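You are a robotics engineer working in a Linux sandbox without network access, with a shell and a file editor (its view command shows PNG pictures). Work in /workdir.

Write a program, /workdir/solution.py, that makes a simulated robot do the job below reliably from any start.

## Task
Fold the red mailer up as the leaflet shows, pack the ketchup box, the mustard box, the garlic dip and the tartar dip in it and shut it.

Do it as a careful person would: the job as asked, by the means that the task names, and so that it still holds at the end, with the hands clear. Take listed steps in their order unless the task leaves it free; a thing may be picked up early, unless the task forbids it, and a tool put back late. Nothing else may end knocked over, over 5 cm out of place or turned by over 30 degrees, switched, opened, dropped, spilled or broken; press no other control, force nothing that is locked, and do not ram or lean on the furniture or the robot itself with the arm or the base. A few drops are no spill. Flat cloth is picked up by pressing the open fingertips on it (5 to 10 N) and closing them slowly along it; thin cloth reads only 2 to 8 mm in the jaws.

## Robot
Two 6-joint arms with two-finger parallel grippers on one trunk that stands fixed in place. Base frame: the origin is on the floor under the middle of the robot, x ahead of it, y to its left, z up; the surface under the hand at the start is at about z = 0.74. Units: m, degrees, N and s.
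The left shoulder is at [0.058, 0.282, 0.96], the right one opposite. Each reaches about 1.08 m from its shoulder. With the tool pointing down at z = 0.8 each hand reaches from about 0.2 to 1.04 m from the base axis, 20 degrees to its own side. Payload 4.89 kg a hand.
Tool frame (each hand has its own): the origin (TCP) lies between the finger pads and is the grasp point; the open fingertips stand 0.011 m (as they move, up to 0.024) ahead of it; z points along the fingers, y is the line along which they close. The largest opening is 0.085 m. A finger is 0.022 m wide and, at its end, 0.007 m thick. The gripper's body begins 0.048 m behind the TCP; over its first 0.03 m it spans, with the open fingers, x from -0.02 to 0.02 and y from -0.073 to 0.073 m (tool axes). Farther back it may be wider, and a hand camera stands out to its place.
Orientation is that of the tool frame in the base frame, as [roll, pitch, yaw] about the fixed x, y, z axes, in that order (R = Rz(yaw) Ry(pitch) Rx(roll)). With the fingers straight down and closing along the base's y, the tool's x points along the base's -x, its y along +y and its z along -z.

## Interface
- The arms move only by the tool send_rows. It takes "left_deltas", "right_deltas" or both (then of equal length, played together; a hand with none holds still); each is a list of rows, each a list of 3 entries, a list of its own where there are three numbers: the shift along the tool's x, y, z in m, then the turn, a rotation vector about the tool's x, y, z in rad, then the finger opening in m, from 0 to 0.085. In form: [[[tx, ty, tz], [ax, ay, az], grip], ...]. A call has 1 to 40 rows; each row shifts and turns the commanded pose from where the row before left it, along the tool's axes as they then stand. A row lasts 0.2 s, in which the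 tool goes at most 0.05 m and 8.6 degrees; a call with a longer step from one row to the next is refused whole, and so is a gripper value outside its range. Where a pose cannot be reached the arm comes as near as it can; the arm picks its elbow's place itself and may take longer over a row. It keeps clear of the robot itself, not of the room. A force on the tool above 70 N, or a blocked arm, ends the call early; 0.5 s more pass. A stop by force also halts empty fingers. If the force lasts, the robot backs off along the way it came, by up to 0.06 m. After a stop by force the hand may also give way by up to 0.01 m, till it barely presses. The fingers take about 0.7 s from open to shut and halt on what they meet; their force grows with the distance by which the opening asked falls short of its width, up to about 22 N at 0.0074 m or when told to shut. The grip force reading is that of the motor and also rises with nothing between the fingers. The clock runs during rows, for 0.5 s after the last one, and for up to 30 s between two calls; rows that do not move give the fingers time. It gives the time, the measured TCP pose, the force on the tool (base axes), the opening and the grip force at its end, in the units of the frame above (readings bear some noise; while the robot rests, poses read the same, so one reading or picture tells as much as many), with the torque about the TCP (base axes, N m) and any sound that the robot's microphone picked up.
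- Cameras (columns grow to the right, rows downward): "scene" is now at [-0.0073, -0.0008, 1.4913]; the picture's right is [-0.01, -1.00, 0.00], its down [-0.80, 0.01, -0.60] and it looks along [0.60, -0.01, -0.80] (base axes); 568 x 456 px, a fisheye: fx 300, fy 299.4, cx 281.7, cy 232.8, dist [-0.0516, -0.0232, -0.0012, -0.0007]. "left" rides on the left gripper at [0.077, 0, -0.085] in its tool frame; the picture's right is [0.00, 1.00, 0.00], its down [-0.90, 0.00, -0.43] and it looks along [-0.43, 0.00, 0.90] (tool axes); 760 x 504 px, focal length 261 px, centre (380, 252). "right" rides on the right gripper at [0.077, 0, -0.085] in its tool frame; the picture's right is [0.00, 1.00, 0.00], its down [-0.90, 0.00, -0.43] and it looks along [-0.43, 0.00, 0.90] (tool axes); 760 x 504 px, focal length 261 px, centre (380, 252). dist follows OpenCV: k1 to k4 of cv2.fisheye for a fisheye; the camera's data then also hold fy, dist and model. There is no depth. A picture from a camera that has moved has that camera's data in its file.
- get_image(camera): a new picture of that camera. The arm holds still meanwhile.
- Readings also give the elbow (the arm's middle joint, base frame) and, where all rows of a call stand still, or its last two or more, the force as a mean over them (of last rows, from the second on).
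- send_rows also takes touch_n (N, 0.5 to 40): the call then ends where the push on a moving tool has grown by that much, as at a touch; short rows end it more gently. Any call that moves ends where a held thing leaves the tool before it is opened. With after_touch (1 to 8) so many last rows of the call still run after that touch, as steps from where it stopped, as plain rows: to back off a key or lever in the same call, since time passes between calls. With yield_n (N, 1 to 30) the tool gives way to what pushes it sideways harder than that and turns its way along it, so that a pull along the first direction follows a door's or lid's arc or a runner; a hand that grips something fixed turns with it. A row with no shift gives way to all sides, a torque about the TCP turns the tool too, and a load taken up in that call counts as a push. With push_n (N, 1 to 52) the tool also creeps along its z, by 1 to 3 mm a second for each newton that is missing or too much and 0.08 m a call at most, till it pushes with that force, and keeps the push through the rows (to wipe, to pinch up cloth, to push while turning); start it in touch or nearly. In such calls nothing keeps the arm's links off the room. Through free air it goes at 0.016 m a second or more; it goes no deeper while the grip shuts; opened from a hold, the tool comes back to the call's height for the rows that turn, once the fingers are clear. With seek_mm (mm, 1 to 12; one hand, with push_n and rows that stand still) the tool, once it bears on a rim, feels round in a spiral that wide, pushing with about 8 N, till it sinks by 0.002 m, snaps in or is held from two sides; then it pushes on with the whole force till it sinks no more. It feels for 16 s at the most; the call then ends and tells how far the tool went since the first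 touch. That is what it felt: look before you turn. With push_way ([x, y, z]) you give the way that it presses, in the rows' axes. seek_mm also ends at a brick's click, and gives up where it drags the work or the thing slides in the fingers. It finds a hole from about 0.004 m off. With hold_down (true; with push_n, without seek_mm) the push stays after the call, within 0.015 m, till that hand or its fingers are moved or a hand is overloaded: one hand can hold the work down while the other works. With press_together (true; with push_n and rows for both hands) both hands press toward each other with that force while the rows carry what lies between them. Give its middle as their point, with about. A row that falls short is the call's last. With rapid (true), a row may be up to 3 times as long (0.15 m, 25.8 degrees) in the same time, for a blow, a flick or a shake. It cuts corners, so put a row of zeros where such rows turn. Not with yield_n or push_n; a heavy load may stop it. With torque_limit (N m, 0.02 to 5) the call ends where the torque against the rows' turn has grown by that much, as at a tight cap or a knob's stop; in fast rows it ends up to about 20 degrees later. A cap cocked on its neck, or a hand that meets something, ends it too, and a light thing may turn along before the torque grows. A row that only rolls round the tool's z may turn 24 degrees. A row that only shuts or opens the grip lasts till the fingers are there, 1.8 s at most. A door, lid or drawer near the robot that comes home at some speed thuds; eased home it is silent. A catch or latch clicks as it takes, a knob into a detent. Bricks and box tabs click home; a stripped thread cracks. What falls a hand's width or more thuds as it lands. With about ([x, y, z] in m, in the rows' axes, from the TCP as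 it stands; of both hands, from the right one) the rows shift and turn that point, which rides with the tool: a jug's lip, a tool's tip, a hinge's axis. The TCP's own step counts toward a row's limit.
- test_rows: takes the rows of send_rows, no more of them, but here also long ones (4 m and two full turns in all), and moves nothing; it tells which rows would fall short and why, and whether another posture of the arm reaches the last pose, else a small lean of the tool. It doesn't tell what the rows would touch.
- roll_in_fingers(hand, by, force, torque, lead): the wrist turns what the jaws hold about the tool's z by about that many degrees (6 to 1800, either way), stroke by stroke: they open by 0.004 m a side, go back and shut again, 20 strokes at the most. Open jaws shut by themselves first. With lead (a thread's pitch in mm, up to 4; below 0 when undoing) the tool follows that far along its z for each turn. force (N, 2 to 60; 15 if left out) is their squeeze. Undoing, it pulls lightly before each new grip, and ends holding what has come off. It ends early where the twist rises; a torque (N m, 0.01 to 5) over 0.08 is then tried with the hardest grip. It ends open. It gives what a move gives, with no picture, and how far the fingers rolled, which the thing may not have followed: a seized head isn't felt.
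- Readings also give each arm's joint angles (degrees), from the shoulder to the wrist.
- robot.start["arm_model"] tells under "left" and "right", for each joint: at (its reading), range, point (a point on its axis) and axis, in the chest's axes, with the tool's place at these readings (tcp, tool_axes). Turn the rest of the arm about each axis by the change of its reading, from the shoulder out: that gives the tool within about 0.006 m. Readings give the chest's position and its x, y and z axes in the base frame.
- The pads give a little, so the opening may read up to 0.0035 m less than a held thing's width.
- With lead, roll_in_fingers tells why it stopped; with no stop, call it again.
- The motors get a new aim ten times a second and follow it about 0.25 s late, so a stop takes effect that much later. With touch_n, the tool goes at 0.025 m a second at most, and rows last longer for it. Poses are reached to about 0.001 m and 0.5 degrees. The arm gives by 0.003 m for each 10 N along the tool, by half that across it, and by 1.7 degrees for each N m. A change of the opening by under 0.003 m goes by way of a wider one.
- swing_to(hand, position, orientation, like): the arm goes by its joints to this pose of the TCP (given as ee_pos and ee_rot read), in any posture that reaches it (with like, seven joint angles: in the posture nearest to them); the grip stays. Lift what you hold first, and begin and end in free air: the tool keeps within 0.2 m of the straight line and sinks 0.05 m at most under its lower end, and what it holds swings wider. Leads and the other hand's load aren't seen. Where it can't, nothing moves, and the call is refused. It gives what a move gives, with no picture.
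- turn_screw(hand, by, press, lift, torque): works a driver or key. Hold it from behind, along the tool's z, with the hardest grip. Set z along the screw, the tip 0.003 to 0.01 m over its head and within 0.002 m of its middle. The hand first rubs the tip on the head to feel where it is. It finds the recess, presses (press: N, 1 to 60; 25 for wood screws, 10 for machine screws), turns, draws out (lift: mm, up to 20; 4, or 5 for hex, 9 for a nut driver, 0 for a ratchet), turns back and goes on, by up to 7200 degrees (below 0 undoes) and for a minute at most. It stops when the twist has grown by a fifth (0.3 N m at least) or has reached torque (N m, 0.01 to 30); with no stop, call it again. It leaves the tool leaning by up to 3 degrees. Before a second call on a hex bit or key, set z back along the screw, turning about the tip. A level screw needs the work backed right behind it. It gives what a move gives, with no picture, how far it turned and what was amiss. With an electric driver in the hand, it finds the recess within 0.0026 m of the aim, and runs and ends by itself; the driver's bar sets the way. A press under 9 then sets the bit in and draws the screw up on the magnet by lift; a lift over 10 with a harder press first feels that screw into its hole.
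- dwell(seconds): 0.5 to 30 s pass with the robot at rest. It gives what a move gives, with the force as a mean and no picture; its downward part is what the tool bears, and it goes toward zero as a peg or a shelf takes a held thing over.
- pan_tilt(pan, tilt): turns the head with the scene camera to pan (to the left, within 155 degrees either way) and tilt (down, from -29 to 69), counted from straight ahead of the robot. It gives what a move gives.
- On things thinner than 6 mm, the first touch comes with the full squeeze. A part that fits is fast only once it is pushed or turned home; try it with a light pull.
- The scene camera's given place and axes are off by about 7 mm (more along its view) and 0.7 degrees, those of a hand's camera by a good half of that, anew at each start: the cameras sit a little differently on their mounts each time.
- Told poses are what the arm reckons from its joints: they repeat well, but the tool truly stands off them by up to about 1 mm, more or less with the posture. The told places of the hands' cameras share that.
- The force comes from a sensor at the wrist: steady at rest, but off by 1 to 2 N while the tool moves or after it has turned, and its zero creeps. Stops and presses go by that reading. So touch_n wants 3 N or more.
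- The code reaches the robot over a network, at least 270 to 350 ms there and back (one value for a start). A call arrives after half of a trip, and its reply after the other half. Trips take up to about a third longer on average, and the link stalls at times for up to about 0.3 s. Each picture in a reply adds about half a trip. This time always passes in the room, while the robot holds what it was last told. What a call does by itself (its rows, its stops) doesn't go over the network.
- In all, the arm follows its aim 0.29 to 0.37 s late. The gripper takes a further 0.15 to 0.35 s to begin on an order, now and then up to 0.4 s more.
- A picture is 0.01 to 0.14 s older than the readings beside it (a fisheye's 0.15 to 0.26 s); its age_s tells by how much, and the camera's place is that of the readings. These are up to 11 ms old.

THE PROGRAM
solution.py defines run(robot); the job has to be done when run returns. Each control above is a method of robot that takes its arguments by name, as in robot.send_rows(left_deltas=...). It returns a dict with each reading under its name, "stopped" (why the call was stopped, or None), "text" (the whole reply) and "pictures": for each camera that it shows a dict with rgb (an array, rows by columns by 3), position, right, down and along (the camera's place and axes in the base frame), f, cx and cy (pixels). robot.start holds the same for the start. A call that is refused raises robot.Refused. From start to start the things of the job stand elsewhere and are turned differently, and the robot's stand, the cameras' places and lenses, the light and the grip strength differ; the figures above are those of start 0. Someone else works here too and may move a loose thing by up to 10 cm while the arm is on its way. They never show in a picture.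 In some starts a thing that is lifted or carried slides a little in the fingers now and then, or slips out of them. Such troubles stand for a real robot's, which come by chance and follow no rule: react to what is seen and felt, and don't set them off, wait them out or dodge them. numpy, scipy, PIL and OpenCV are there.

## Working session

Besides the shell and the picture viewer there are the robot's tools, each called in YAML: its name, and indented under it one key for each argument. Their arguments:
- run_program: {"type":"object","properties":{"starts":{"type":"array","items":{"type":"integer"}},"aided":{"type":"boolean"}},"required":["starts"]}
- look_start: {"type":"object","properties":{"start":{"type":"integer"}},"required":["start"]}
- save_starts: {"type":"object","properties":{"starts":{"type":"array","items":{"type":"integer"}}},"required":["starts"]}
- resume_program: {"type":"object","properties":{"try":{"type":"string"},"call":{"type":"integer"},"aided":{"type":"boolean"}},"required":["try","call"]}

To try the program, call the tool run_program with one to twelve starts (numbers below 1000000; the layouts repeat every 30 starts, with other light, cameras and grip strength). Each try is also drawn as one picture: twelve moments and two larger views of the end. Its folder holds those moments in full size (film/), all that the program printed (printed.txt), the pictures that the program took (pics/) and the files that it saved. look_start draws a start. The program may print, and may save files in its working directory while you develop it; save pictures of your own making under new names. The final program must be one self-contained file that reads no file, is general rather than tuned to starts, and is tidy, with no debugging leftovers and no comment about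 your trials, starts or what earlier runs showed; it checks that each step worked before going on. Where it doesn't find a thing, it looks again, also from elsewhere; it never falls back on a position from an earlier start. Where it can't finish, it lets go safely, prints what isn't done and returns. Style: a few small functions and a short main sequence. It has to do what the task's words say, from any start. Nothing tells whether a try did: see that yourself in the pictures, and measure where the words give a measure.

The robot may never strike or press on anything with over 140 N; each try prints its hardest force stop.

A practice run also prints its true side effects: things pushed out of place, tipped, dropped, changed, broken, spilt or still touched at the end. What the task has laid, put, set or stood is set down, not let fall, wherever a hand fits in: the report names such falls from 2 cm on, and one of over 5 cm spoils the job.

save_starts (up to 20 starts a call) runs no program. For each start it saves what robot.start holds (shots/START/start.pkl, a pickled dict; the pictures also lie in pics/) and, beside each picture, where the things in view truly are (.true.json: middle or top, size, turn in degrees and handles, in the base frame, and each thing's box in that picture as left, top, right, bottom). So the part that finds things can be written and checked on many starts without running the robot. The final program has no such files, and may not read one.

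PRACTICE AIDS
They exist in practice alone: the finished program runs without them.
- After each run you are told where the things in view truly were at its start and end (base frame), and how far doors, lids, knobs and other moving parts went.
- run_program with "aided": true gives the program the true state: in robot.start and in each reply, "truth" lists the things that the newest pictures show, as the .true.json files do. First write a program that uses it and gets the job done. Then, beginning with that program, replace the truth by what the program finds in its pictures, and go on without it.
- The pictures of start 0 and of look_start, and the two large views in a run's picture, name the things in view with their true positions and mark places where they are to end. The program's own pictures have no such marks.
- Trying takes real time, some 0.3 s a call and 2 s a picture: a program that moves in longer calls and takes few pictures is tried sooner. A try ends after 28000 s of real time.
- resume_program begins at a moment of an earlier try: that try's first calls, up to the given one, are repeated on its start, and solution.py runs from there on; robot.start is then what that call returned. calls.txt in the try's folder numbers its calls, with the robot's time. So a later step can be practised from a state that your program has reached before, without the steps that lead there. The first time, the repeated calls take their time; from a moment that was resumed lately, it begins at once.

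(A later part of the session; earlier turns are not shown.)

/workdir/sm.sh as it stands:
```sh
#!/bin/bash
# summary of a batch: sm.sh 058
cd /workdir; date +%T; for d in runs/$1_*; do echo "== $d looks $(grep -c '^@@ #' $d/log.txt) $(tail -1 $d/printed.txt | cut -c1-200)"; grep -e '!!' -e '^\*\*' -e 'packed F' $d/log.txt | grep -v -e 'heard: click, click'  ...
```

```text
truly, at the start (base frame, m): red mailer middle [0.424, 0.255, 0.741], turned -76.0 degrees; ketchup box middle [0.332, -0.166, 0.758], turned 145.0 degrees; red mailer inside top [0.428, 0.256, 0.743], turned -76.0 degrees; mustard box middle [0.389, -0.102, 0.758], turned 145.0 degrees; garlic dip middle [0.441, -0.246, 0.758], turned 55.0 degrees; tartar dip middle [0.489, -0.177, 0.758], turned 55.0 degrees; red mailer back wall middle [0.522, 0.279, 0.741], turned to -0.0 degrees (shut 90.0, open 0.0); red mailer lid middle [0.619, 0.303, 0.741], turned to 0.0 degrees (shut 90.0, open 0.0); mailer leaflet middle [0.742, -0.175, 0.873], turned -87.0 degrees; red mailer left lid wing middle [0.59, 0.423, 0.741], turned to 0.0 degrees (shut 90.0, open 0.0); red mailer left back ear middle [0.488, 0.41, 0.741], turned to 0.0 degrees (shut 90.0, open 0.0); red mailer tuck flap middle [0.712, 0.326, 0.741], turned to -0.0 degrees (shut 90.0, open 0.0); red mailer right lid wing middle [0.649, 0.184, 0.741], turned to 0.0 degrees (shut 90.0, open 0.0); red mailer right back ear middle [0.553, 0.148, 0.741], turned to 0.0 degrees (shut 90.0, open 0.0); red mailer left outer wall middle [0.39, 0.394, 0.741], turned to 0.0 degrees (shut 90.0, open 0.0); red mailer left wall top middle [0.381, 0.431, 0.741], turned to 0.0 degrees (shut 90.0, open 0.0)
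truly, at the end (base frame, m): red mailer middle [0.607, 0.227, 0.741], turned -91.0 degrees; ketchup box middle [0.604, 0.162, 0.753], turned 178.0 degrees; red mailer right wall top middle [0.605, 0.121, 0.811], turned to 87.5 degrees (shut 90.0, open 0.0); red mailer left wall top middle [0.61, 0.332, 0.811], turned to 86.2 degrees (shut 90.0, open 0.0); red mailer right front ear middle [0.566, 0.122, 0.777], turned to 89.5 degrees (shut 90.0, open 0.0); red mailer left front ear middle [0.57, 0.332, 0.777], turned to 89.5 degrees (shut 90.0, open 0.0); red mailer right lid wing middle [0.613, 0.129, 0.783], turned to 89.1 degrees (shut 90.0, open 0.0); red mailer right outer wall middle [0.605, 0.118, 0.776], turned to 89.6 degrees (shut 90.0, open 0.0); red mailer left lid wing middle [0.617, 0.324, 0.783], turned to 89.1 degrees (shut 90.0, open 0.0); red mailer right inner wall middle [0.605, 0.125, 0.777], turned to 91.9 degrees (shut 90.0, open 0.0); red mailer left outer wall middle [0.61, 0.335, 0.776], turned to 89.6 degrees (shut 90.0, open 0.0); red mailer left inner wall middle [0.61, 0.328, 0.777], turned to 93.2 degrees (shut 90.0, open 0.0); red mailer lid middle [0.615, 0.226, 0.809], turned to 96.0 degrees (shut 90.0, open 0.0); red mailer tuck flap middle [0.547, 0.228, 0.778], turned to 82.7 degrees (shut 90.0, open 0.0); red mailer front wall middle [0.538, 0.228, 0.776], turned to 85.1 degrees (shut 90.0, open 0.0); red mailer back wall middle [0.677, 0.225, 0.776], turned to 84.6 degrees (shut 90.0, open 0.0)
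truly, parts that move: red mailer back wall turns from 90 (shut) to 0 (open) degrees: -0 at the start, -0 to 149.9 on the way, 84.6 at the end; red mailer lid turns from 90 (shut) to 0 (open) degrees: 0 at the start, -37.6 to 96 on the way, 96 at the end; red mailer left lid wing turns from 90 (shut) to 0 (open) degrees: 0 at the start, 0 to 92.7 on the way, 89.1 at the end; red mailer left back ear turns from 90 (shut) to 0 (open) degrees: 0 at the start, -33.9 to 160.5 on the way, 89.6 at the end; red mailer tuck flap turns from 90 (shut) to 0 (open) degrees: -0 at the start, -0 to 98 on the way, 82.7 at the end; red mailer right lid wing turns from 90 (shut) to 0 (open) degrees: 0 at the start, -0.2 to 92.1 on the way, 89.1 at the end; red mailer right back ear turns from 90 (shut) to 0 (open) degrees: 0 at the start, -26.3 to 155.7 on the way, 89.6 at the end; red mailer left outer wall turns from 90 (shut) to 0 (open) degrees: 0 at the start, -0.1 to 90 on the way, 89.6 at the end
The mailer is folded, packed and shut.

start 54: the program ran to its end; ended at 745 s after 357 calls; force stops 0; side effects: none; picture: runs/078_start54/film.png
truly, at the start (base frame, m): red mailer middle [0.526, 0.245, 0.741], turned -74.0 degrees; ketchup box middle [0.616, -0.253, 0.758], turned -53.0 degrees; red mailer inside top [0.53, 0.246, 0.743], turned -74.0 degrees; mustard box middle [0.542, -0.296, 0.758], turned -53.0 degrees; garlic dip middle [0.537, -0.144, 0.758], turned -143.0 degrees; tartar dip middle [0.47, -0.194, 0.758], turned -143.0 degrees; red mailer right back ear middle [0.659, 0.143, 0.741], turned to 0.0 degrees (shut 90.0, open 0.0); red mailer right outer wall middle [0.566, 0.108, 0.741], turned to 0.0 degrees (shut 90.0, open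 0.0); red mailer back wall middle [0.623, 0.273, 0.741], turned to -0.0 degrees (shut 90.0, open 0.0); red mailer right wall top middle [0.576, 0.071, 0.741], turned to 0.0 degrees (shut 90.0, open 0.0); red mailer right inner wall middle [0.587, 0.035, 0.741], turned to 0.0 degrees (shut 90.0, open 0.0); red mailer right lid wing middle [0.754, 0.182, 0.741], turned to 0.0 degrees (shut 90.0, open 0.0); sampler tray middle [0.545, -0.225, 0.748], turned -143.0 degrees; red mailer right front ear middle [0.468, 0.088, 0.741], turned to -0.0 degrees (shut 90.0, open 0.0); red mailer lid middle [0.719, 0.3, 0.741], turned to 0.0 degrees (shut 90.0, open 0.0); red mailer front wall middle [0.429, 0.217, 0.741], turned to 0.0 degrees (shut 90.0, open 0.0)
truly, at the end (base frame, m): red mailer middle [0.608, 0.239, 0.741], turned -90.0 degrees; red mailer left wall top middle [0.608, 0.344, 0.811], turned to 85.9 degrees (shut 90.0, open 0.0); red mailer right wall top middle [0.607, 0.134, 0.811], turned to 84.5 degrees (shut 90.0, open 0.0); red mailer left front ear middle [0.569, 0.344, 0.777], turned to 89.5 degrees (shut 90.0, open 0.0); red mailer right front ear middle [0.567, 0.134, 0.777], turned to 89.5 degrees (shut 90.0, open 0.0); red mailer left lid wing middle [0.616, 0.336, 0.783], turned to 89.1 degrees (shut 90.0, open 0.0); red mailer left outer wall middle [0.608, 0.348, 0.776], turned to 89.6 degrees (shut 90.0, open 0.0); red mailer left inner wall middle [0.608, 0.34, 0.777], turned to 93.5 degrees (shut 90.0, open 0.0); red mailer right outer wall middle [0.607, 0.13, 0.776], turned to 89.6 degrees (shut 90.0, open 0.0); red mailer right lid wing middle [0.614, 0.142, 0.783], turned to 89.1 degrees (shut 90.0, open 0.0); red mailer right inner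 wall middle [0.607, 0.138, 0.777], turned to 94.9 degrees (shut 90.0, open 0.0); red mailer lid middle [0.616, 0.239, 0.809], turned to 96.4 degrees (shut 90.0, open 0.0); red mailer tuck flap middle [0.547, 0.239, 0.777], turned to 82.3 degrees (shut 90.0, open 0.0); red mailer front wall middle [0.538, 0.24, 0.776], turned to 84.5 degrees (shut 90.0, open 0.0); red mailer back wall middle [0.677, 0.238, 0.776], turned to 84.5 degrees (shut 90.0, open 0.0); sampler tray middle [0.545, -0.225, 0.748], turned -143.0 degrees
truly, parts that move: red mailer right back ear turns from 90 (shut) to 0 (open) degrees: 0 at the start, -32.8 to 153.6 on the way, 89.6 at the end; red mailer right outer wall turns from 90 (shut) to 0 (open) degrees: 0 at the start, -0.1 to 90.4 on the way, 89.6 at the end; red mailer back wall turns from 90 (shut) to 0 (open) degrees: -0 at the start, -0 to 149.6 on the way, 84.5 at the end; red mailer right wall top turns from 90 (shut) to 0 (open) degrees: 0 at the start, -2.2 to 85.7 on the way, 84.5 at the end; red mailer right inner wall turns from 90 (shut) to 0 (open) degrees: 0 at the start, 0 to 110 on the way, 94.9 at the end; red mailer right lid wing turns from 90 (shut) to 0 (open) degrees: 0 at the start, 0 to 93.4 on the way, 89.1 at the end; red mailer right front ear turns from 90 (shut) to 0 (open) degrees: -0 at the start, -71.2 to 158.8 on the way, 89.5 at the end; red mailer lid turns from 90 (shut) to 0 (open) degrees: 0 at the start, -37.9 to 96.4 on the way, 96.4 at the end
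The mailer is folded, packed and shut.

start 55: the program ran to its end; ended at 738 s after 356 calls; force stops 0; side effects: none; picture: runs/078_start55/film.png
truly, at the start (base frame, m): red mailer middle [0.375, 0.145, 0.741], turned -75.0 degrees; ketchup box middle [0.541, -0.276, 0.758], turned 20.0 degrees; red mailer inside top [0.379, 0.146, 0.743], turned -75.0 degrees; mustard box middle [0.56, -0.36, 0.758], turned 20.0 degrees; garlic dip middle [0.413, -0.32, 0.758], turned -70.0 degrees; tartar dip middle [0.441, -0.399, 0.758], turned -70.0 degrees; mailer leaflet middle [0.761, -0.25, 0.873], turned -90.0 degrees; sampler tray middle [0.493, -0.336, 0.748], turned -70.0 degrees; red mailer right lid wing middle [0.602, 0.079, 0.741], turned to 0.0 degrees (shut 90.0, open 0.0); red mailer right back ear middle [0.507, 0.041, 0.741], turned to 0.0 degrees (shut 90.0, open 0.0); red mailer lid middle [0.569, 0.198, 0.741], turned to 0.0 degrees (shut 90.0, open 0.0); red mailer back wall middle [0.473, 0.172, 0.741], turned to -0.0 degrees (shut 90.0, open 0.0); teal t-shirt middle [0.412, -0.669, 0.784], its own corners (two of the hem, then the upper outer ends) [[0.423, -0.738, 0.741], [0.419, -0.528, 0.749], [0.473, -0.615, 0.741], [0.462, -0.654, 0.741]], the middle of its top edge [0.484, -0.599, 0.741], 14% lying open; red mailer tuck flap middle [0.661, 0.223, 0.741], turned to -0.0 degrees (shut 90.0, open 0.0); red mailer right outer wall middle [0.413, 0.007, 0.741], turned to 0.0 degrees (shut 90.0, open 0.0); red mailer right wall top middle [0.422, -0.029, 0.741], turned to 0.0 degrees (shut 90.0, open 0.0)
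truly, at the end (base frame, m): red mailer middle [0.605, 0.221, 0.741], turned -92.0 degrees; red mailer left wall top middle [0.607, 0.327, 0.811], turned to 87.3 degrees (shut 90.0, open 0.0); red mailer right wall top middle [0.602, 0.116, 0.811], turned to 86.0 degrees (shut 90.0, open 0.0); red mailer left front ear middle [0.569, 0.328, 0.777], turned to 89.6 degrees (shut 90.0, open 0.0); red mailer right front ear middle [0.563, 0.117, 0.777], turned to 89.6 degrees (shut 90.0, open 0.0); red mailer left outer wall middle [0.608, 0.33, 0.776], turned to 89.6 degrees (shut 90.0, open 0.0); red mailer left lid wing middle [0.615, 0.319, 0.783], turned to 89.1 degrees (shut 90.0, open 0.0); red mailer left inner wall middle [0.607, 0.323, 0.777], turned to 92.1 degrees (shut 90.0, open 0.0); red mailer right outer wall middle [0.602, 0.113, 0.776], turned to 89.6 degrees (shut 90.0, open 0.0); red mailer right lid wing middle [0.61, 0.124, 0.783], turned to 89.1 degrees (shut 90.0, open 0.0); red mailer right inner wall middle [0.602, 0.12, 0.777], turned to 93.4 degrees (shut 90.0, open 0.0); red mailer lid middle [0.613, 0.221, 0.809], turned to 96.7 degrees (shut 90.0, open 0.0); red mailer tuck flap middle [0.545, 0.223, 0.776], turned to 82.1 degrees (shut 90.0, open 0.0); red mailer front wall middle [0.536, 0.223, 0.776], turned to 85.7 degrees (shut 90.0, open 0.0); red mailer back wall middle [0.674, 0.22, 0.776], turned to 84.6 degrees (shut 90.0, open 0.0); mailer leaflet middle [0.761, -0.25, 0.873], turned -90.0 degrees
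truly, parts that move: red mailer right lid wing turns from 90 (shut) to 0 (open) degrees: 0 at the start, 0 to 93.1 on the way, 89.1 at the end; red mailer right back ear turns from 90 (shut) to 0 (open) degrees: 0 at the start, -30.4 to 154.8 on the way, 89.5 at the end; red mailer lid turns from 90 (shut) to 0 (open) degrees: 0 at the start, -37.6 to 96.7 on the way, 96.7 at the end; red mailer back wall turns from 90 (shut) to 0 (open) degrees: -0 at the start, -0 to 148.9 on the way, 84.6 at the end; red mailer tuck flap turns from 90 (shut) to 0 (open) degrees: -0 at the start, -0 to 103.2 on the way, 82.1 at the end; red mailer right outer wall turns from 90 (shut) to 0 (open) degrees: 0 at the start, -0.1 to 90.5 on the way, 89.6 at the end; red mailer right wall top turns from 90 (shut) to 0 (open) degrees: 0 at the start, -2.5 to 87.3 on the way, 86 at the end; red mailer left back ear turns from 90 (shut) to 0 (open) degrees: 0 at the start, -30.4 to 163.3 on the way, 89.6 at the end
The mailer is folded, packed and shut.

start 56: the program ran to its end; ended at 896 s after 442 calls; force stops 2, the hardest at 70 N; side effects: none; picture: runs/078_start56/film.png
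truly, at the start (base frame, m): red mailer middle [0.36, 0.229, 0.741], turned -95.0 degrees; ketchup box middle [0.397, -0.217, 0.758], turned -169.0 degrees; red mailer inside top [0.364, 0.229, 0.743], turned -95.0 degrees; mustard box middle [0.39, -0.131, 0.758], turned -169.0 degrees; garlic dip middle [0.529, -0.192, 0.758], turned 101.0 degrees; tartar dip middle [0.513, -0.11, 0.758], turned 101.0 degrees; mailer leaflet middle [0.744, -0.151, 0.873], turned -84.0 degrees; sampler tray middle [0.453, -0.165, 0.748], turned 101.0 degrees; red mailer tuck flap middle [0.655, 0.204, 0.741], turned to -0.0 degrees (shut 90.0, open 0.0); red mailer left lid wing middle [0.571, 0.334, 0.741], turned to 0.0 degrees (shut 90.0, open 0.0); red mailer lid middle [0.56, 0.212, 0.741], turned to 0.0 degrees (shut 90.0, open 0.0); red mailer left back ear middle [0.471, 0.355, 0.741], turned to 0.0 degrees (shut 90.0, open 0.0); red mailer back wall middle [0.461, 0.22, 0.741], turned to -0.0 degrees (shut 90.0, open 0.0); red mailer right lid wing middle [0.55, 0.089, 0.741], turned to 0.0 degrees (shut 90.0, open 0.0); teal t-shirt middle [0.411, -0.519, 0.784], its own corners (two of the hem, then the upper outer ends) [[0.423, -0.588, 0.741], [0.419, -0.378, 0.749], [0.472, -0.465, 0.741], [0.462, -0.504, 0.741]], the middle of its top edge [0.484, -0.449, 0.741], 14% lying open; red mailer right inner wall middle [0.341, 0.012, 0.741], turned to 0.0 degrees (shut 90.0, open 0.0)
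truly, at the end (base frame, m): red mailer middle [0.613, 0.277, 0.741], turned -94.0 degrees; ketchup box middle [0.606, 0.213, 0.753], turned 175.0 degrees; red mailer right wall top middle [0.606, 0.172, 0.811], turned to 86.7 degrees (shut 90.0, open 0.0); red mailer left wall top middle [0.62, 0.382, 0.811], turned to 84.2 degrees (shut 90.0, open 0.0); red mailer right front ear middle [0.566, 0.175, 0.777], turned to 89.5 degrees (shut 90.0, open 0.0); red mailer left front ear middle [0.581, 0.385, 0.777], turned to 89.5 degrees (shut 90.0, open 0.0); red mailer right lid wing middle [0.613, 0.179, 0.783], turned to 88.5 degrees (shut 90.0, open 0.0); red mailer right outer wall middle [0.605, 0.169, 0.776], turned to 89.6 degrees (shut 90.0, open 0.0); red mailer left lid wing middle [0.627, 0.374, 0.783], turned to 89.1 degrees (shut 90.0, open 0.0); red mailer right inner wall middle [0.606, 0.176, 0.777], turned to 93.3 degrees (shut 90.0, open 0.0); red mailer left outer wall middle [0.621, 0.386, 0.776], turned to 89.6 degrees (shut 90.0, open 0.0); red mailer left inner wall middle [0.62, 0.378, 0.777], turned to 95.2 degrees (shut 90.0, open 0.0); red mailer lid middle [0.621, 0.277, 0.809], turned to 96.3 degrees (shut 90.0, open 0.0); red mailer tuck flap middle [0.553, 0.281, 0.777], turned to 82.4 degrees (shut 90.0, open 0.0); red mailer front wall middle [0.543, 0.282, 0.776], turned to 84.6 degrees (shut 90.0, open 0.0); red mailer back wall middle [0.683, 0.272, 0.776], turned to 84.6 degrees (shut 90.0, open 0.0)
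truly, parts that move: red mailer tuck flap turns from 90 (shut) to 0 (open) degrees: -0 at the start, -0 to 98.3 on the way, 82.4 at the end; red mailer left lid wing turns from 90 (shut) to 0 (open) degrees: 0 at the start, 0 to 91.9 on the way, 89.1 at the end; red mailer lid turns from 90 (shut) to 0 (open) degrees: 0 at the start, -37.6 to 96.3 on the way, 96.3 at the end; red mailer left back ear turns from 90 (shut) to 0 (open) degrees: 0 at the start, -30.2 to 161.7 on the way, 89.6 at the end; red mailer back wall turns from 90 (shut) to 0 (open) degrees: -0 at the start, -0 to 148.9 on the way, 84.6 at the end; red mailer right lid wing turns from 90 (shut) to 0 (open) degrees: 0 at the start, -0.1 to 91.3 on the way, 88.5 at the end; red mailer right inner wall turns from 90 (shut) to 0 (open) degrees: 0 at the start, -0.2 to 120.8 on the way, 93.3 at the end; red mailer left outer wall turns from 90 (shut) to 0 (open) degrees: 0 at the start, -0.1 to 97.9 on the way, 89.6 at the end
The mailer is folded, packed and shut.
```

```bash
cd /workdir; cp -r src src_078; ./sm.sh 078; for d in runs/078_*; do echo -n "$d: "; grep '^@@ #' $d/log.txt | grep -o 'err\[[^,]*' | sed 's/err\[//' | tr '\n' ' '; echo; done
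```

```text
05:22:26
== runs/078_start35 looks 23 The mailer is folded, packed and shut.
== runs/078_start38 looks 23 The mailer is folded, packed and shut.
== runs/078_start40 looks 23 The mailer is folded, packed and shut.
== runs/078_start43 looks 25 The mailer is folded, packed and shut.
== runs/078_start46 looks 23 The mailer is folded, packed and shut.
== runs/078_start50 looks 25 The mailer is folded, packed and shut.
#68 143s lift_edge |r[-146,-81,1]z0.6 w0 F[0,1,0] !!stopped in row 1 (left hand): the force on the tool passed its limit at 70 N  M=[452,219,741,2,0]
** #68 lift_front FAILED stopped in row 1 (left hand): the force on the tool passed its limit at 70 N (the readings are from after the stop); the commanded pose is now the measured one
#263 551s pack |r[-87,-409,58] w0 F[1,1,0] !!stopped in row 8 (right hand): the held thing left the tool ket=[363,-271,758,180,0]
** #263 pack FAILED stopped in row 8 (right hand): the held thing left the tool; the commanded pose is now the measured one
packed False ketchup box
== runs/078_start51 looks 24 The mailer is folded, packed and shut.
== runs/078_start52 looks 23 The mailer is folded, packed and shut.
== runs/078_start53 looks 24 The mailer is folded, packed and shut.
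** #290 pack FAILED it has been moved
packed False garlic dip
== runs/078_start54 looks 23 The mailer is folded, packed and shut.
== runs/078_start55 looks 23 The mailer is folded, packed and shut.
== runs/078_start56 looks 26 The mailer is folded, packed and shut.
#80 168s overfold |r[-23,-84,42] w0 F[-1,0,5] !!stopped in row 6 (left hand): the force on the tool passed its limit at 70 N  FW=140 LBE=-20 LFE=-14 M=[459,251,741,3,0] RBE=-20 RFE=-14
** #80 fold_front FAILED stopped in row 6 (left hand): the force on the tool passed its limit at 70 N (the readings are from after the stop); the commanded pose is now the measured one
#178 388s roll_side |l[5,100,34] w68 F[-2,2,12] !!stopped in row 4 (left hand): the held thing left the tool BW=69 FW=76 LBE=139 LFE=127 LIW=67 LOW=96 LWT=28 M=[483,272,741,2,0]
** #178 roll_side FAILED the move keeps stopping
#278 602s pick |r[207,-435,70] w66 F[-2,1,2] !!stopped in row 14 (right hand): the force on the tool passed its limit at 70 N  
** #278 pack FAILED stopped in row 14 (right hand): the force on the tool passed its limit at 70 N (the readings are from after the stop); the commanded pose is now the measured one
packed False ketchup box
** #370 pack FAILED it has been moved
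packed False tartar dip
runs/078_start35: -1.2 0.2 1.5 1.5 0.3 1.3 1.0 0.9 1.2 1.2 1.1 0.6 0.8 0.3 0.5 0.4 0.7 0.9 0.9 0.8 -0.0 1.2 0.6 
runs/078_start38: -1.4 -2.5 1.4 2.3 2.6 2.5 2.0 2.0 2.8 5.1 2.1 1.7 2.0 2.1 2.0 2.1 2.2 2.2 2.3 2.4 1.9 2.1 2.0 
runs/078_start40: -4.8 -4.9 -0.1 0.6 0.2 -0.0 -0.7 -0.9 -0.5 -0.5 0.5 0.2 0.6 0.5 0.4 0.2 0.4 0.6 0.9 0.9 -1.3 0.8 0.6 
runs/078_start43: -4.5 -5.2 -6.1 -7.4 -0.6 -0.0 -0.2 -1.0 -0.6 -0.2 -0.8 0.6 -0.3 -0.9 -0.3 -0.8 -0.8 -0.6 -0.9 -0.8 -0.4 -0.6 -0.6 -0.3 -0.5 
runs/078_start46: -0.2 1.6 -1.3 -1.2 -1.2 -1.4 -1.8 -2.0 -1.6 -1.4 -1.9 -1.1 -1.2 -1.5 -1.3 -1.3 -1.1 -1.1 -1.1 -1.2 -1.8 -1.7 -1.8 
runs/078_start50: 1.6 0.5 1.3 1.8 1.1 1.2 1.0 1.4 0.9 0.5 0.4 1.0 1.4 1.4 1.4 1.3 1.1 1.0 0.5 0.9 1.0 1.0 0.1 0.5 0.7 
runs/078_start51: -0.7 -0.9 0.7 0.9 0.4 0.3 0.7 0.7 1.0 -0.1 0.7 0.5 0.6 0.9 1.1 1.1 -0.0 0.1 0.1 0.1 0.2 0.4 1.0 0.6 
runs/078_start52: -4.2 -5.2 -0.2 0.3 -0.1 -0.1 -0.9 0.4 -0.4 0.1 -0.2 0.1 -0.5 -0.3 -0.3 -0.2 -0.0 -0.5 -0.3 -0.7 -0.5 0.2 0.1 
runs/078_start53: -2.3 -2.2 -1.2 -1.1 -1.0 -1.0 -0.8 -1.9 -1.1 -1.4 -1.1 -0.5 -1.3 -1.3 -1.0 -0.9 -0.8 -0.9 -0.9 -0.8 -1.0 -2.0 -1.4 -0.6 
runs/078_start54: -2.4 -4.1 -0.1 0.5 -0.4 -0.7 -0.1 0.1 0.7 0.9 0.2 -0.0 0.0 0.1 0.1 0.1 0.4 0.1 0.1 0.1 -0.4 -0.4 -0.5 
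runs/078_start55: -3.0 -2.6 1.4 1.5 0.7 0.7 1.1 0.6 -0.1 0.1 1.5 1.6 0.6 0.8 0.9 0.9 0.9 1.5 1.2 1.4 1.0 0.8 0.6 
runs/078_start56: -1.7 -0.0 2.4 1.6 2.0 1.3 2.4 2.2 1.8 2.5 1.5 2.6 1.9 2.1 2.5 1.7 1.6 1.4 1.7 1.8 1.7 1.9 1.9 1.8 2.1 2.1 
```

```bash
cd /workdir && L=runs/078_start56/log.txt; grep -B9 -A7 '^#278 ' $L | cut -c1-250; echo; sed -n '/^@@ #14[0-9]/,/^@@ #21[0-9]/p' $L | cut -c1-230 | head -70
```

```text
   confirm ag0.93 [-0.2,-0.1,0.1]
#267 585s hold |r[0,-111,73] w0 F[-6,-4,21] RIW=98
#268 586s hold |r[0,-111,73] w0 F[-7,-5,26] RIW=96 RWT=84
#269 587s let_go |r[-1,-112,116] w0 F[-1,-3,0] 
#270 591s look |l[-65,172,197] w0 F[1,0,0] |r[-65,-170,201] w0 F[0,0,0] 
@@ #272 real1121 [488.6,276.2,1.8] FW85 BW85 L-18 TF38 LFE85 LBE89 LOW89 LWT87 LIW93 RFE84 RBE80 ROW89 RWT87 RIW93 ag0.91 err[1.6,1.2,-0.2] LFE-5 LWT+3 RFE-6 RBE-9 RWT+4 RIW-4
#273 595s find_sauce |r[-1,-401,281] w85 F[-1,0,0] 
#275 597s find_sauce |r[-1,-540,280] w85 F[-1,0,-1] 
   found [711,-152,781,70] ag0.71 err[313.6,64.8,12.9,58.9]
#278 602s pick |r[207,-435,70] w66 F[-2,1,2] !!stopped in row 14 (right hand): the force on the tool passed its limit at 70 N  
** #278 pack FAILED stopped in row 14 (right hand): the force on the tool passed its limit at 70 N (the readings are from after the stop); the commanded pose is now the measured one
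#279 604s recover |l[-64,172,197] w0 F[0,0,0] 
#280 605s recover |r[206,-434,74] w79 F[-8,6,3] 
#281 607s recover |r[204,-444,122] w79 F[0,3,-1] 
#282 608s let_go |r[204,-444,152] w79 F[1,3,-1] 
#283 611s look |l[-65,170,200] w0 F[1,0,0] |r[-65,-170,201] w79 F[0,1,-1] 
@@ #285 real1153 [488.4,276.2,1.8] FW85 BW85 L-18 TF38 LFE84 LBE89 LOW90 LWT87 LIW93 RFE84 RBE81 ROW89 RWT87 RIW93 ag0.94 err[1.4,1.2,-0.2] LFE-5 LWT+3 RFE-6 RBE-9 RWT+4 RIW-4

@@ #146 real599 [497.5,254.8,8.8] FW77 BW46 L-19 TF38 LFE84 LBE89 LOW38 LIW44 RFE84 RBE78 ag0.92 err[2.5,0.8,-0.2] LFE+3 LBE+3
#147 315s steady_end_walls |r[-2,-110,78] w85 F[1,3,-1] 
   confirm ag0.91 [-0.0,-0.0,0.2]
#149 320s steady_end_walls |r[-2,-110,59] w32 F[1,2,11] FW=92
#150 324s roll_side |l[0,111,82] w0 F[1,2,0] (r[1,3,9]) LBE=91 LFE=90 LIW=46 LOW=87
#151 326s roll_side |l[1,95,76] w0 F[-3,5,38] (r[1,3,8]) LBE=116 LIW=11 LOW=90 LWT=66
#152 328s roll_side |l[-1,202,107] w0 F[1,0,-1] (r[1,2,8]) BW=52 LIW=32 LOW=48 LWT=32
#153 332s roll_side |l[0,89,75] w61 F[1,2,-2] (r[1,4,6]) LBE=98 LIW=38 LOW=86
#154 335s roll_side |l[3,86,56] w55 F[-6,-1,53] LBE=105 LIW=62 LOW=90 LWT=17 M=[496,252,741,8,0]
#155 339s roll_side (l[0,-6,35]) |r[0,-230,193] w32 F[1,4,-2] BW=57 LBE=110 LFE=119 LIW=65 LWT=20
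#156 342s roll_side |l[3,98,40] w72 F[4,-13,38] BW=60 LBE=112 LFE=116 LWT=24 M=[486,267,741,8,0]
#157 348s roll_side |l[3,100,39] w72 F[2,-10,34] LFE=93 LIW=70
#158 355s roll_side |l[3,100,41] w66 F[1,2,0] FW=82 LFE=89 LWT=22
#178 388s roll_side |l[5,100,34] w68 F[-2,2,12] !!stopped in row 4 (left hand): the held thing left the tool BW=69 FW=76 LBE=139 LFE=127 LIW=67 LOW=96 LWT=28 M=[483,272,741,2,0]
** #178 roll_side FAILED the move keeps stopping
#179 395s recover |l[3,101,43] w76 F[-6,7,22] BW=71 LBE=143 LIW=60 LWT=35
#180 397s recover |l[-15,102,81] w82 F[0,2,1] BW=68 LBE=104 LFE=89 LIW=52 LOW=87 LWT=38
#181 398s let_go |l[-14,101,112] w81 F[0,1,0] LBE=86 LFE=82 LIW=38 LOW=56 LWT=32
#182 400s recover |r[-2,-229,199] w44 F[1,3,-2] 
#183 404s look |l[-65,170,197] w81 F[1,1,0] |r[-66,-170,200] w44 F[-1,0,-1] 
@@ #185 real766 [485.5,272.8,1.9] FW79 BW68 L-19 TF38 LFE84 LBE89 LOW59 LWT-3 LIW73 RFE84 RBE78 ag0.94 err[1.5,0.8,-0.1] FW+3 LBE+3 LOW+3 LWT-36 LIW+35 RBE+3
#186 409s steady_end_walls |r[-1,-110,82] w85 F[1,4,-1] 
   confirm ag0.96 [-0.1,-0.1,0.1]
#188 413s steady_end_walls |r[-1,-109,60] w32 F[0,3,4] BW=86 FW=87 RBE=74
#189 417s roll_side |l[0,113,80] w0 F[2,1,0] LBE=88 LFE=88 LOW=79 LWT=36
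#190 420s roll_side |l[1,96,71] w0 F[-4,-3,28] LFE=90 LIW=42 LOW=89 LWT=96
#191 422s roll_side |l[0,205,105] w0 F[1,0,-1] LIW=38 LOW=55 LWT=51
#192 426s roll_side |l[0,91,73] w61 F[1,1,0] LOW=85
#193 429s roll_side |l[0,91,32] w40 F[2,0,2] LIW=61 LOW=88 LWT=82
#194 432s roll_side |r[-1,-229,197] w32 F[1,4,-2] BW=84 FW=84
#195 435s roll_side |l[5,103,20] w14 F[-1,-4,14] LBE=90 LIW=104 LOW=90 LWT=71
#196 437s roll_side |l[5,104,20] w9 F[-2,-1,8] LIW=110
#197 439s roll_side |l[5,104,20] w9 F[1,0,0] 
#198 441s roll_side |l[6,105,11] w9 F[-3,1,17] LIW=102 LWT=78
#199 442s roll_side |l[6,105,10] w9 F[-3,0,26] !!heard: click, click LIW=100 LWT=80
#200 444s roll_side |l[5,105,10] w10 F[-1,0,-1] LIW=98 LWT=82 M=[485,273,742,2,0]
#201 446s roll_side |l[5,105,12] w40 F[0,0,1] 
#202 448s roll_side |l[5,105,112] w40 F[0,1,-1] 
#203 452s look |l[-65,171,198] w40 F[0,-1,0] |r[-66,-170,199] w32 F[0,0,-1] 
@@ #205 real856 [486.6,273.9,1.7] FW93 BW86 L-18 TF38 LFE84 LBE89 LOW89 LWT81 LIW99 RFE84 RBE77 ag0.90 err[2.6,0.9,-0.3] FW+9 LFE-5 RBE+3
#206 457s hold |l[1,50,16] w0 F[-1,-4,0] 
   confirm ag0.88 [-0.1,-0.6,-0.0]
#208 460s hold |l[1,51,4]z4.1 w0 F[-9,-5,40] 
#209 461s hold |l[1,51,4]z4.1 w0 F[-9,-5,37] 
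#210 465s lift_edge (l[-9,-6,38]) |r[-2,-248,15] w0 F[1,4,-1] 
#211 466s skim (l[-9,-6,38]) |r[-2,-243,8] w0 F[1,3,-1] 
#212 467s skim (l[-8,-6,37]) |r[-1,-243,3]z3.3 w0 F[0,3,6] 
#213 470s skim (l[-8,-5,37]) |r[-2,-269,2]z1.9 w0 F[0,4,-1] 
#214 472s lift_edge (l[-8,-5,36]) |r[-2,-263,1]z1.5 w0 F[1,-5,2] 
#215 476s lift_edge (l[-6,-5,36]) |r[-2,-197,69] w0 F[-2,2,12] RIW=87 RWT=2
#216 479s lift_edge (l[-6,-5,37]) |r[-1,-265,86] w0 F[1,4,-1] RIW=42
#217 481s let_go |l[0,51,112] w0 F[-1,-3,0] |r[-1,-265,117] w0 F[0,4,-2] 
#218 485s look |l[-65,171,197] w0 F[1,0,0] |r[-66,-170,199] w0 F[-1,0,-1] 
@@ #220 real921 [486.9,274.7,1.6] FW93 BW85 L-18 TF38 LFE85 LBE89 LOW89 LWT81 LIW99 RFE84 RBE77 RIW42 ag0.92 err[1.9,1.7,-0.4] FW+9 LFE-5 RBE+3
#221 491s hold |l[1,51,16] w0 F[-1,-3,0] 
   confirm ag0.89 [-0.2,0.5,0.1]
#223 493s hold |l[1,51,4]z4.3 w0 F[-8,-9,40] 
#224 494s hold |l[1,51,4]z4.3 w0 F[-8,-9,37] 
#225 498s raise_outer (l[-7,-8,37]) |r[-1,-185,48] w3 F[-1,-2,-1] RIW=78 ROW=4 RWT=8
#226 501s raise_outer (l[-7,-8,38]) |r[-1,-123,116] w3 F[0,-1,-1] RIW=14 RWT=-3
#227 503s raise_outer (l[-8,-8,38]) |r[-2,-122,116] w20 F[0,0,-1] RIW=45 RWT=2
#228 505s raise_outer (l[-7,-8,37]) |r[-1,-200,150] w66 F[0,1,-1] RIW=41
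#229 507s let_go |l[0,52,111] w0 F[-2,-4,-1] 
#230 510s look |l[-65,172,197] w0 F[0,-1,1] |r[-65,-170,200] w66 F[0,0,0] ROW=36
@@ #232 real965 [487.1,274.9,1.4] FW93 BW85 L-19 TF38 LFE85 LBE89 LOW90 LWT81 LIW99 RFE84 RBE78 ROW37 RIW42 ag0.89 err[2.1,1.9,-0.6] FW+9 LFE-4 RBE+4
#233 516s hold |l[1,51,16] w0 F[-1,-3,1] 
   confirm ag0.80 [-0.1,-0.0,0.0]
#235 519s hold |l[1,52,4]z4.1 w0 F[-9,-6,39] 
#236 520s hold |l[1,52,4]z4.1 w0 F[-9,-6,39] 
#237 524s roll_side (l[-9,-6,39]) |r[-1,-113,83] w0 F[0,-2,0] RBE=89 RFE=89 RIW=47 ROW=86
```

```bash
cd /workdir && grep -B8 -A2 '^#80 ' runs/078_start56/log.txt | cut -c1-230; grep -B12 -A1 '^#68 ' runs/078_start50/log.txt | cut -c1-230; grep '^@@' runs/078_start51/log.txt | cut -c1-220 | sed -n '10,19p'
```

```text
#71 153s look |l[-65,171,201] w0 F[0,-1,0] |r[-64,-170,200] w0 F[0,0,-1] 
@@ #73 real310 [455.0,251.2,1.4] FW45 BW77 L-16 TF38 LBE-22 RBE-22 ag0.93 err[2.0,1.2,0.4] 
#74 157s hold |l[20,-4,19] w0 F[1,0,0] 
   confirm ag0.93 [0.2,0.2,0.0]
#76 160s hold |l[20,-4,4]z4.3 w0 F[-6,-2,39] 
#77 161s hold |l[20,-4,4]z4.3 w0 F[-6,-2,39] 
#78 163s fold_front (l[-6,-3,40]) |r[-150,-85,36] w0 F[0,0,0] 
#79 166s overfold (l[-6,-3,40]) |r[-39,-85,51] w0 F[-3,0,0] FW=130
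#80 168s overfold |r[-23,-84,42] w0 F[-1,0,5] !!stopped in row 6 (left hand): the force on the tool passed its limit at 70 N  FW=140 LBE=-20 LFE=-14 M=[459,251,741,3,0] RBE=-20 RFE=-14
** #80 fold_front FAILED stopped in row 6 (left hand): the force on the tool passed its limit at 70 N (the readings are from after the stop); the commanded pose is now the measured one
#81 170s recover |l[22,-2,5]z5.3 w0 F[0,2,4] 
#55 120s fold_back |l[230,231,200] w0 F[0,0,-2] |r[-30,-10,36] w0 F[1,1,-3] BW=78 RBE=-24
#56 124s look |l[-65,171,199] w0 F[0,0,0] |r[-66,-171,200] w0 F[0,1,0] 
@@ #58 real241 [450.8,218.3,1.5] BW78 L-14 TF22 LBE-24 RBE-24 ag0.92 err[1.8,-0.7,-0.5] L+3 TF-14
#59 128s hold |l[20,-41,17] w0 F[-2,0,2] 
   confirm ag0.91 [0.1,-0.2,0.0]
#61 131s hold |l[21,-41,4]z4.3 w0 F[-9,-1,46] 
#62 132s hold |l[21,-41,4]z4.3 w0 F[-9,-1,43] 
#63 134s lift_edge (l[-9,-2,44]) |r[-132,-81,14] w0 F[0,1,1] 
#64 136s skim (l[-9,-2,43]) |r[-127,-80,9] w0 F[0,1,0] 
#65 137s skim (l[-9,-1,43]) |r[-127,-80,3]z3.1 w0 F[1,-1,7] 
#66 140s skim (l[-8,-1,43]) |r[-153,-81,0]z0.5 w0 F[-1,1,0] 
#67 141s lift_edge (l[-7,-2,42]) |r[-148,-81,0]z0.1 w0 F[-10,-2,2] 
#68 143s lift_edge |r[-146,-81,1]z0.6 w0 F[0,1,0] !!stopped in row 1 (left hand): the force on the tool passed its limit at 70 N  M=[452,219,741,2,0]
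** #68 lift_front FAILED stopped in row 1 (left hand): the force on the tool passed its limit at 70 N (the readings are from after the stop); the commanded pose is now the measured one
@@ #129 real538 [488.0,263.6,2.0] FW78 BW61 L-17 TF38 LFE84 LBE86 LIW43 RFE84 RBE82 ag0.87 err[1.0,1.6,-0.0] LBE+3
@@ #141 real589 [487.9,263.9,2.1] FW79 BW61 L-17 TF38 LFE84 LBE86 LOW38 LIW41 RFE84 RBE82 ag0.78 err[-0.1,1.9,0.1] LBE+3
@@ #161 real678 [489.7,265.9,1.7] FW93 BW84 L-17 TF38 LFE84 LBE85 LOW90 LWT81 LIW99 RFE84 RBE82 ag0.95 err[0.7,1.9,-0.3] FW+8 LFE-5 LBE-4
@@ #176 real741 [490.5,267.5,1.5] FW93 BW85 L-17 TF38 LFE85 LBE85 LOW90 LWT81 LIW99 RFE84 RBE82 RIW42 ag0.91 err[0.5,2.5,-0.5] FW+8 LFE-5 LBE-5
@@ #188 real788 [490.6,267.5,1.2] FW93 BW85 L-18 TF38 LFE85 LBE85 LOW90 LWT81 LIW99 RFE84 RBE82 ROW39 RIW40 ag0.92 err[0.6,2.5,-0.8] FW+8 LFE-5 LBE-5
@@ #213 real895 [490.9,268.6,1.1] FW85 BW85 L-17 TF38 LFE85 LBE84 LOW89 LWT81 LIW99 RFE84 RBE82 ROW90 RWT81 RIW99 ag0.92 err[0.9,1.6,0.1] LFE-5 LBE-5 RFE-6 RBE-7
@@ #221 real920 [491.1,268.7,1.0] FW85 BW85 L-17 TF38 LFE84 LBE84 LOW90 LWT87 LIW93 RFE83 RBE83 ROW89 RWT81 RIW99 ag0.93 err[1.1,1.7,-0.0] LFE-5 LBE-5 RFE-6 RBE-7
@@ #229 real942 [491.1,268.7,1.1] FW85 BW85 L-17 TF38 LFE84 LBE84 LOW89 LWT87 LIW93 RFE84 RBE83 ROW89 RWT87 RIW93 ag0.93 err[1.1,2.7,0.1] LFE-5 LBE-5 RFE-6 RBE-6
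@@ #251 real998 [491.0,268.7,1.0] FW85 BW85 L-17 TF38 LFE84 LBE84 LOW89 LWT87 LIW93 RFE83 RBE84 ROW89 RWT87 RIW93 ag0.93 err[-0.0,1.7,0.0] LFE-5 LBE-5 RFE-6 RBE-6
@@ #273 real1050 [491.1,268.7,1.0] FW86 BW85 L-17 TF38 LFE84 LBE84 LOW89 LWT87 LIW93 RFE83 RBE84 ROW89 RWT87 RIW93 ag0.93 err[0.1,1.7,0.0] LFE-6 LBE-5 RFE-6 RBE-6
```

```bash
cd /workdir && L=runs/078_start56/log.txt; sed -n '/^#81 /,/^@@ #146/p' $L | cut -c1-200 | grep -v -e confirm -e skim; grep '^@@' runs/078_start51/log.txt | cut -c1-220 | tail -4
```

```text
#81 170s recover |l[22,-2,5]z5.3 w0 F[0,2,4] 
#82 171s recover |l[21,26,45] w0 F[1,-1,0] 
#83 172s let_go |l[21,26,113] w0 F[1,-1,-1] 
#84 174s recover |r[-23,-84,41] w0 F[-1,-1,4] 
#85 176s recover |r[-33,-84,88] w0 F[0,0,-1] BW=73 FW=80 LBE=-16 LFE=-7 M=[493,254,742,8,0] RFE=-7
#86 177s let_go |r[-33,-84,118] w0 F[0,-1,-1] 
#87 179s look |l[-65,168,199] w0 F[1,0,0] |r[-66,-171,197] w0 F[0,0,0] 
@@ #89 real355 [494.3,255.2,8.4] FW93 BW75 L-18 TF38 LFE-8 LBE-20 RFE-9 RBE-21 ag0.92 err[1.3,1.2,0.4] FW+12 LBE-4
#90 185s hold |r[-2,-50,15] w0 F[1,3,-1] RBE=-16
#92 188s hold |r[-1,-50,5]z4.9 w0 F[-4,1,29] 
#93 189s hold |r[-1,-50,5]z4.9 w0 F[-5,-2,34] 
#94 194s fold_ears |l[-23,109,14] w0 F[1,1,-1] (r[-5,1,34]) FW=82 LFE=92
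#95 196s fold_ears |l[-44,66,13] w0 F[2,0,0] (r[-5,0,34]) FW=75 LFE=159
#96 199s fold_ears |l[-28,152,84] w0 F[2,0,-2] (r[-5,0,34]) LFE=81
#97 204s fold_ears |l[23,110,14] w0 F[0,2,0] (r[-4,2,33]) LBE=92
#98 207s fold_ears |l[44,66,14] w0 F[0,1,-1] (r[-4,0,34]) LBE=162
#99 209s fold_ears |l[27,153,84] w0 F[0,0,-1] (r[-5,0,34]) LBE=86
#100 212s let_go |l[27,153,113] w0 F[0,0,-1] |r[-2,-51,112] w0 F[1,3,-1] 
#101 215s look |l[-66,169,198] w0 F[0,0,0] |r[-65,-171,197] w0 F[0,0,-1] 
@@ #103 real420 [495.4,254.7,8.4] FW94 BW74 L-18 TF38 LFE84 LBE89 RFE-8 RBE-19 ag0.94 err[2.4,0.7,0.4] FW+19 LFE+3 LBE+3 RBE-3
#104 221s hold |l[0,49,18] w0 F[-2,-3,0] 
#106 223s hold |l[0,50,4]z4.3 w0 F[-9,-3,37] 
#107 224s hold |l[0,50,4]z4.3 w0 F[-9,-3,37] 
#108 230s fold_ears (l[-9,-3,36]) |r[-25,-111,12] w0 F[0,-1,-1] FW=81 RFE=92
#109 232s fold_ears (l[-9,-3,36]) |r[-46,-68,12] w0 F[1,0,-1] FW=75 RFE=161
#110 235s fold_ears (l[-9,-3,36]) |r[-29,-153,81] w0 F[0,0,-1] RFE=83
#111 240s fold_ears (l[-9,-3,36]) |r[22,-111,11] w0 F[1,-2,0] RBE=92
#112 242s fold_ears (l[-10,-3,36]) |r[41,-67,11] w0 F[-1,-2,-1] BW=44 RBE=148
#113 244s fold_ears (l[-10,-2,36]) |r[26,-153,81] w0 F[1,-1,-1] RBE=76
#114 247s let_go |l[0,49,113] w0 F[0,-3,-1] |r[26,-153,111] w0 F[0,-1,-1] 
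#115 250s look |l[-66,169,198] w0 F[1,1,1] |r[-65,-170,197] w0 F[0,0,0] 
@@ #117 real480 [496.2,255.0,8.5] FW77 BW45 L-18 TF38 LFE84 LBE89 RFE84 RBE78 ag0.96 err[2.2,1.0,0.5] LFE+3 LBE+3 RBE+3
#118 256s hold |r[-3,-50,15] w0 F[1,3,-1] 
#120 259s hold |r[-3,-50,5]z4.8 w0 F[-7,0,32] 
#121 260s hold |r[-2,-50,5]z4.8 w0 F[-8,0,34] 
#122 264s lift_edge |l[0,246,14] w0 F[-1,-3,0] (r[-8,0,35]) 
#126 271s lift_edge |l[0,261,1]z1.3 w0 F[-2,6,0] (r[-7,-1,34]) 
#127 272s lift_edge |l[0,261,1]z1.3 w0 F[-2,6,0] (r[-7,-1,34]) 
#128 273s lift_edge |l[0,261,1]z1.4 w0 F[-2,9,0] (r[-7,-1,34]) 
#129 278s lift_edge |l[0,196,68] w0 F[-4,-1,18] (r[-6,0,33]) LIW=88 M=[495,254,741,9,0]
#130 279s lift_edge |l[-1,263,87] w0 F[0,-3,1] (r[-7,-1,34]) LIW=43
#131 281s let_go |l[0,263,116] w0 F[-1,-4,0] |r[-2,-51,111] w0 F[1,3,-1] 
#132 284s look |l[-66,168,198] w0 F[1,0,0] |r[-65,-171,196] w0 F[0,1,0] 
@@ #134 real553 [496.8,254.7,8.6] FW77 BW45 L-19 TF38 LFE84 LBE89 LIW45 RFE84 RBE78 ag0.96 err[1.8,0.7,-0.4] LFE+3 LBE+3 RBE+3
#135 290s hold |r[-3,-51,15] w0 F[1,3,-1] 
#137 293s hold |r[-3,-51,5]z4.7 w0 F[-7,0,32] 
#138 294s hold |r[-2,-51,5]z4.7 w0 F[-8,0,34] L=-18
#139 298s raise_outer |l[0,183,47] w3 F[0,2,2] (r[-8,0,34]) LIW=80 LOW=2 LWT=8
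#140 300s raise_outer |l[0,121,119] w3 F[1,4,8] (r[-7,1,34]) LFE=86 LIW=15 LOW=79 LWT=-3
#141 303s raise_outer |l[-1,121,118] w20 F[2,2,0] (r[-7,1,35]) LFE=81 LIW=44 LOW=61 LWT=2
#142 305s raise_outer |l[-1,198,150] w66 F[1,0,0] (r[-7,0,34]) LIW=42 LOW=38
#143 307s let_go |r[-2,-52,111] w0 F[0,3,-1] 
#144 310s look |l[-66,168,198] w66 F[1,0,0] |r[-65,-172,196] w0 F[0,0,-1] 
@@ #146 real599 [497.5,254.8,8.8] FW77 BW46 L-19 TF38 LFE84 LBE89 LOW38 LIW44 RFE84 RBE78 ag0.92 err[2.5,0.8,-0.2] LFE+3 LBE+3
@@ #342 real1322 [519.2,253.1,10.3] FW87 BW86 L17 TF38 LFE84 LBE84 LLW50 LOW90 LWT88 LIW93 RFE84 RBE84 RLW43 ROW89 RWT87 RIW93 ag0.90 err[0.2,2.1,0.3] FW+3 TF-11 LFE-6 LBE-6 LLW-3 RFE-6 RBE-5
@@ #362 real1441 [607.4,255.6,-1.8] FW87 BW87 L60 TF39 LFE84 LBE84 LLW87 LOW89 LWT88 LIW93 RFE84 RBE84 RLW88 ROW89 RWT87 RIW93 ag0.90 err[0.4,2.6,0.2] FW+3 TF-10 LFE-6 LBE-6 RFE-6 RBE-5
@@ #374 real1502 [611.0,256.4,-2.8] FW86 BW85 L80 TF91 LFE84 LBE84 LLW87 LOW89 LWT88 LIW93 RFE84 RBE84 RLW88 ROW89 RWT87 RIW93 ag0.96 err[1.0,2.4,0.2] LFE-6 LBE-6 RFE-6 RBE-6
@@ #381 real1522 [610.6,256.3,-2.9] FW86 BW84 L95 TF85 LFE84 LBE84 LLW87 LOW89 LWT88 LIW93 RFE84 RBE84 RLW88 ROW89 RWT87 RIW93 ag0.96 err[0.6,2.3,0.1] TF+3 LFE-6 LBE-6 RFE-6 RBE-6
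```

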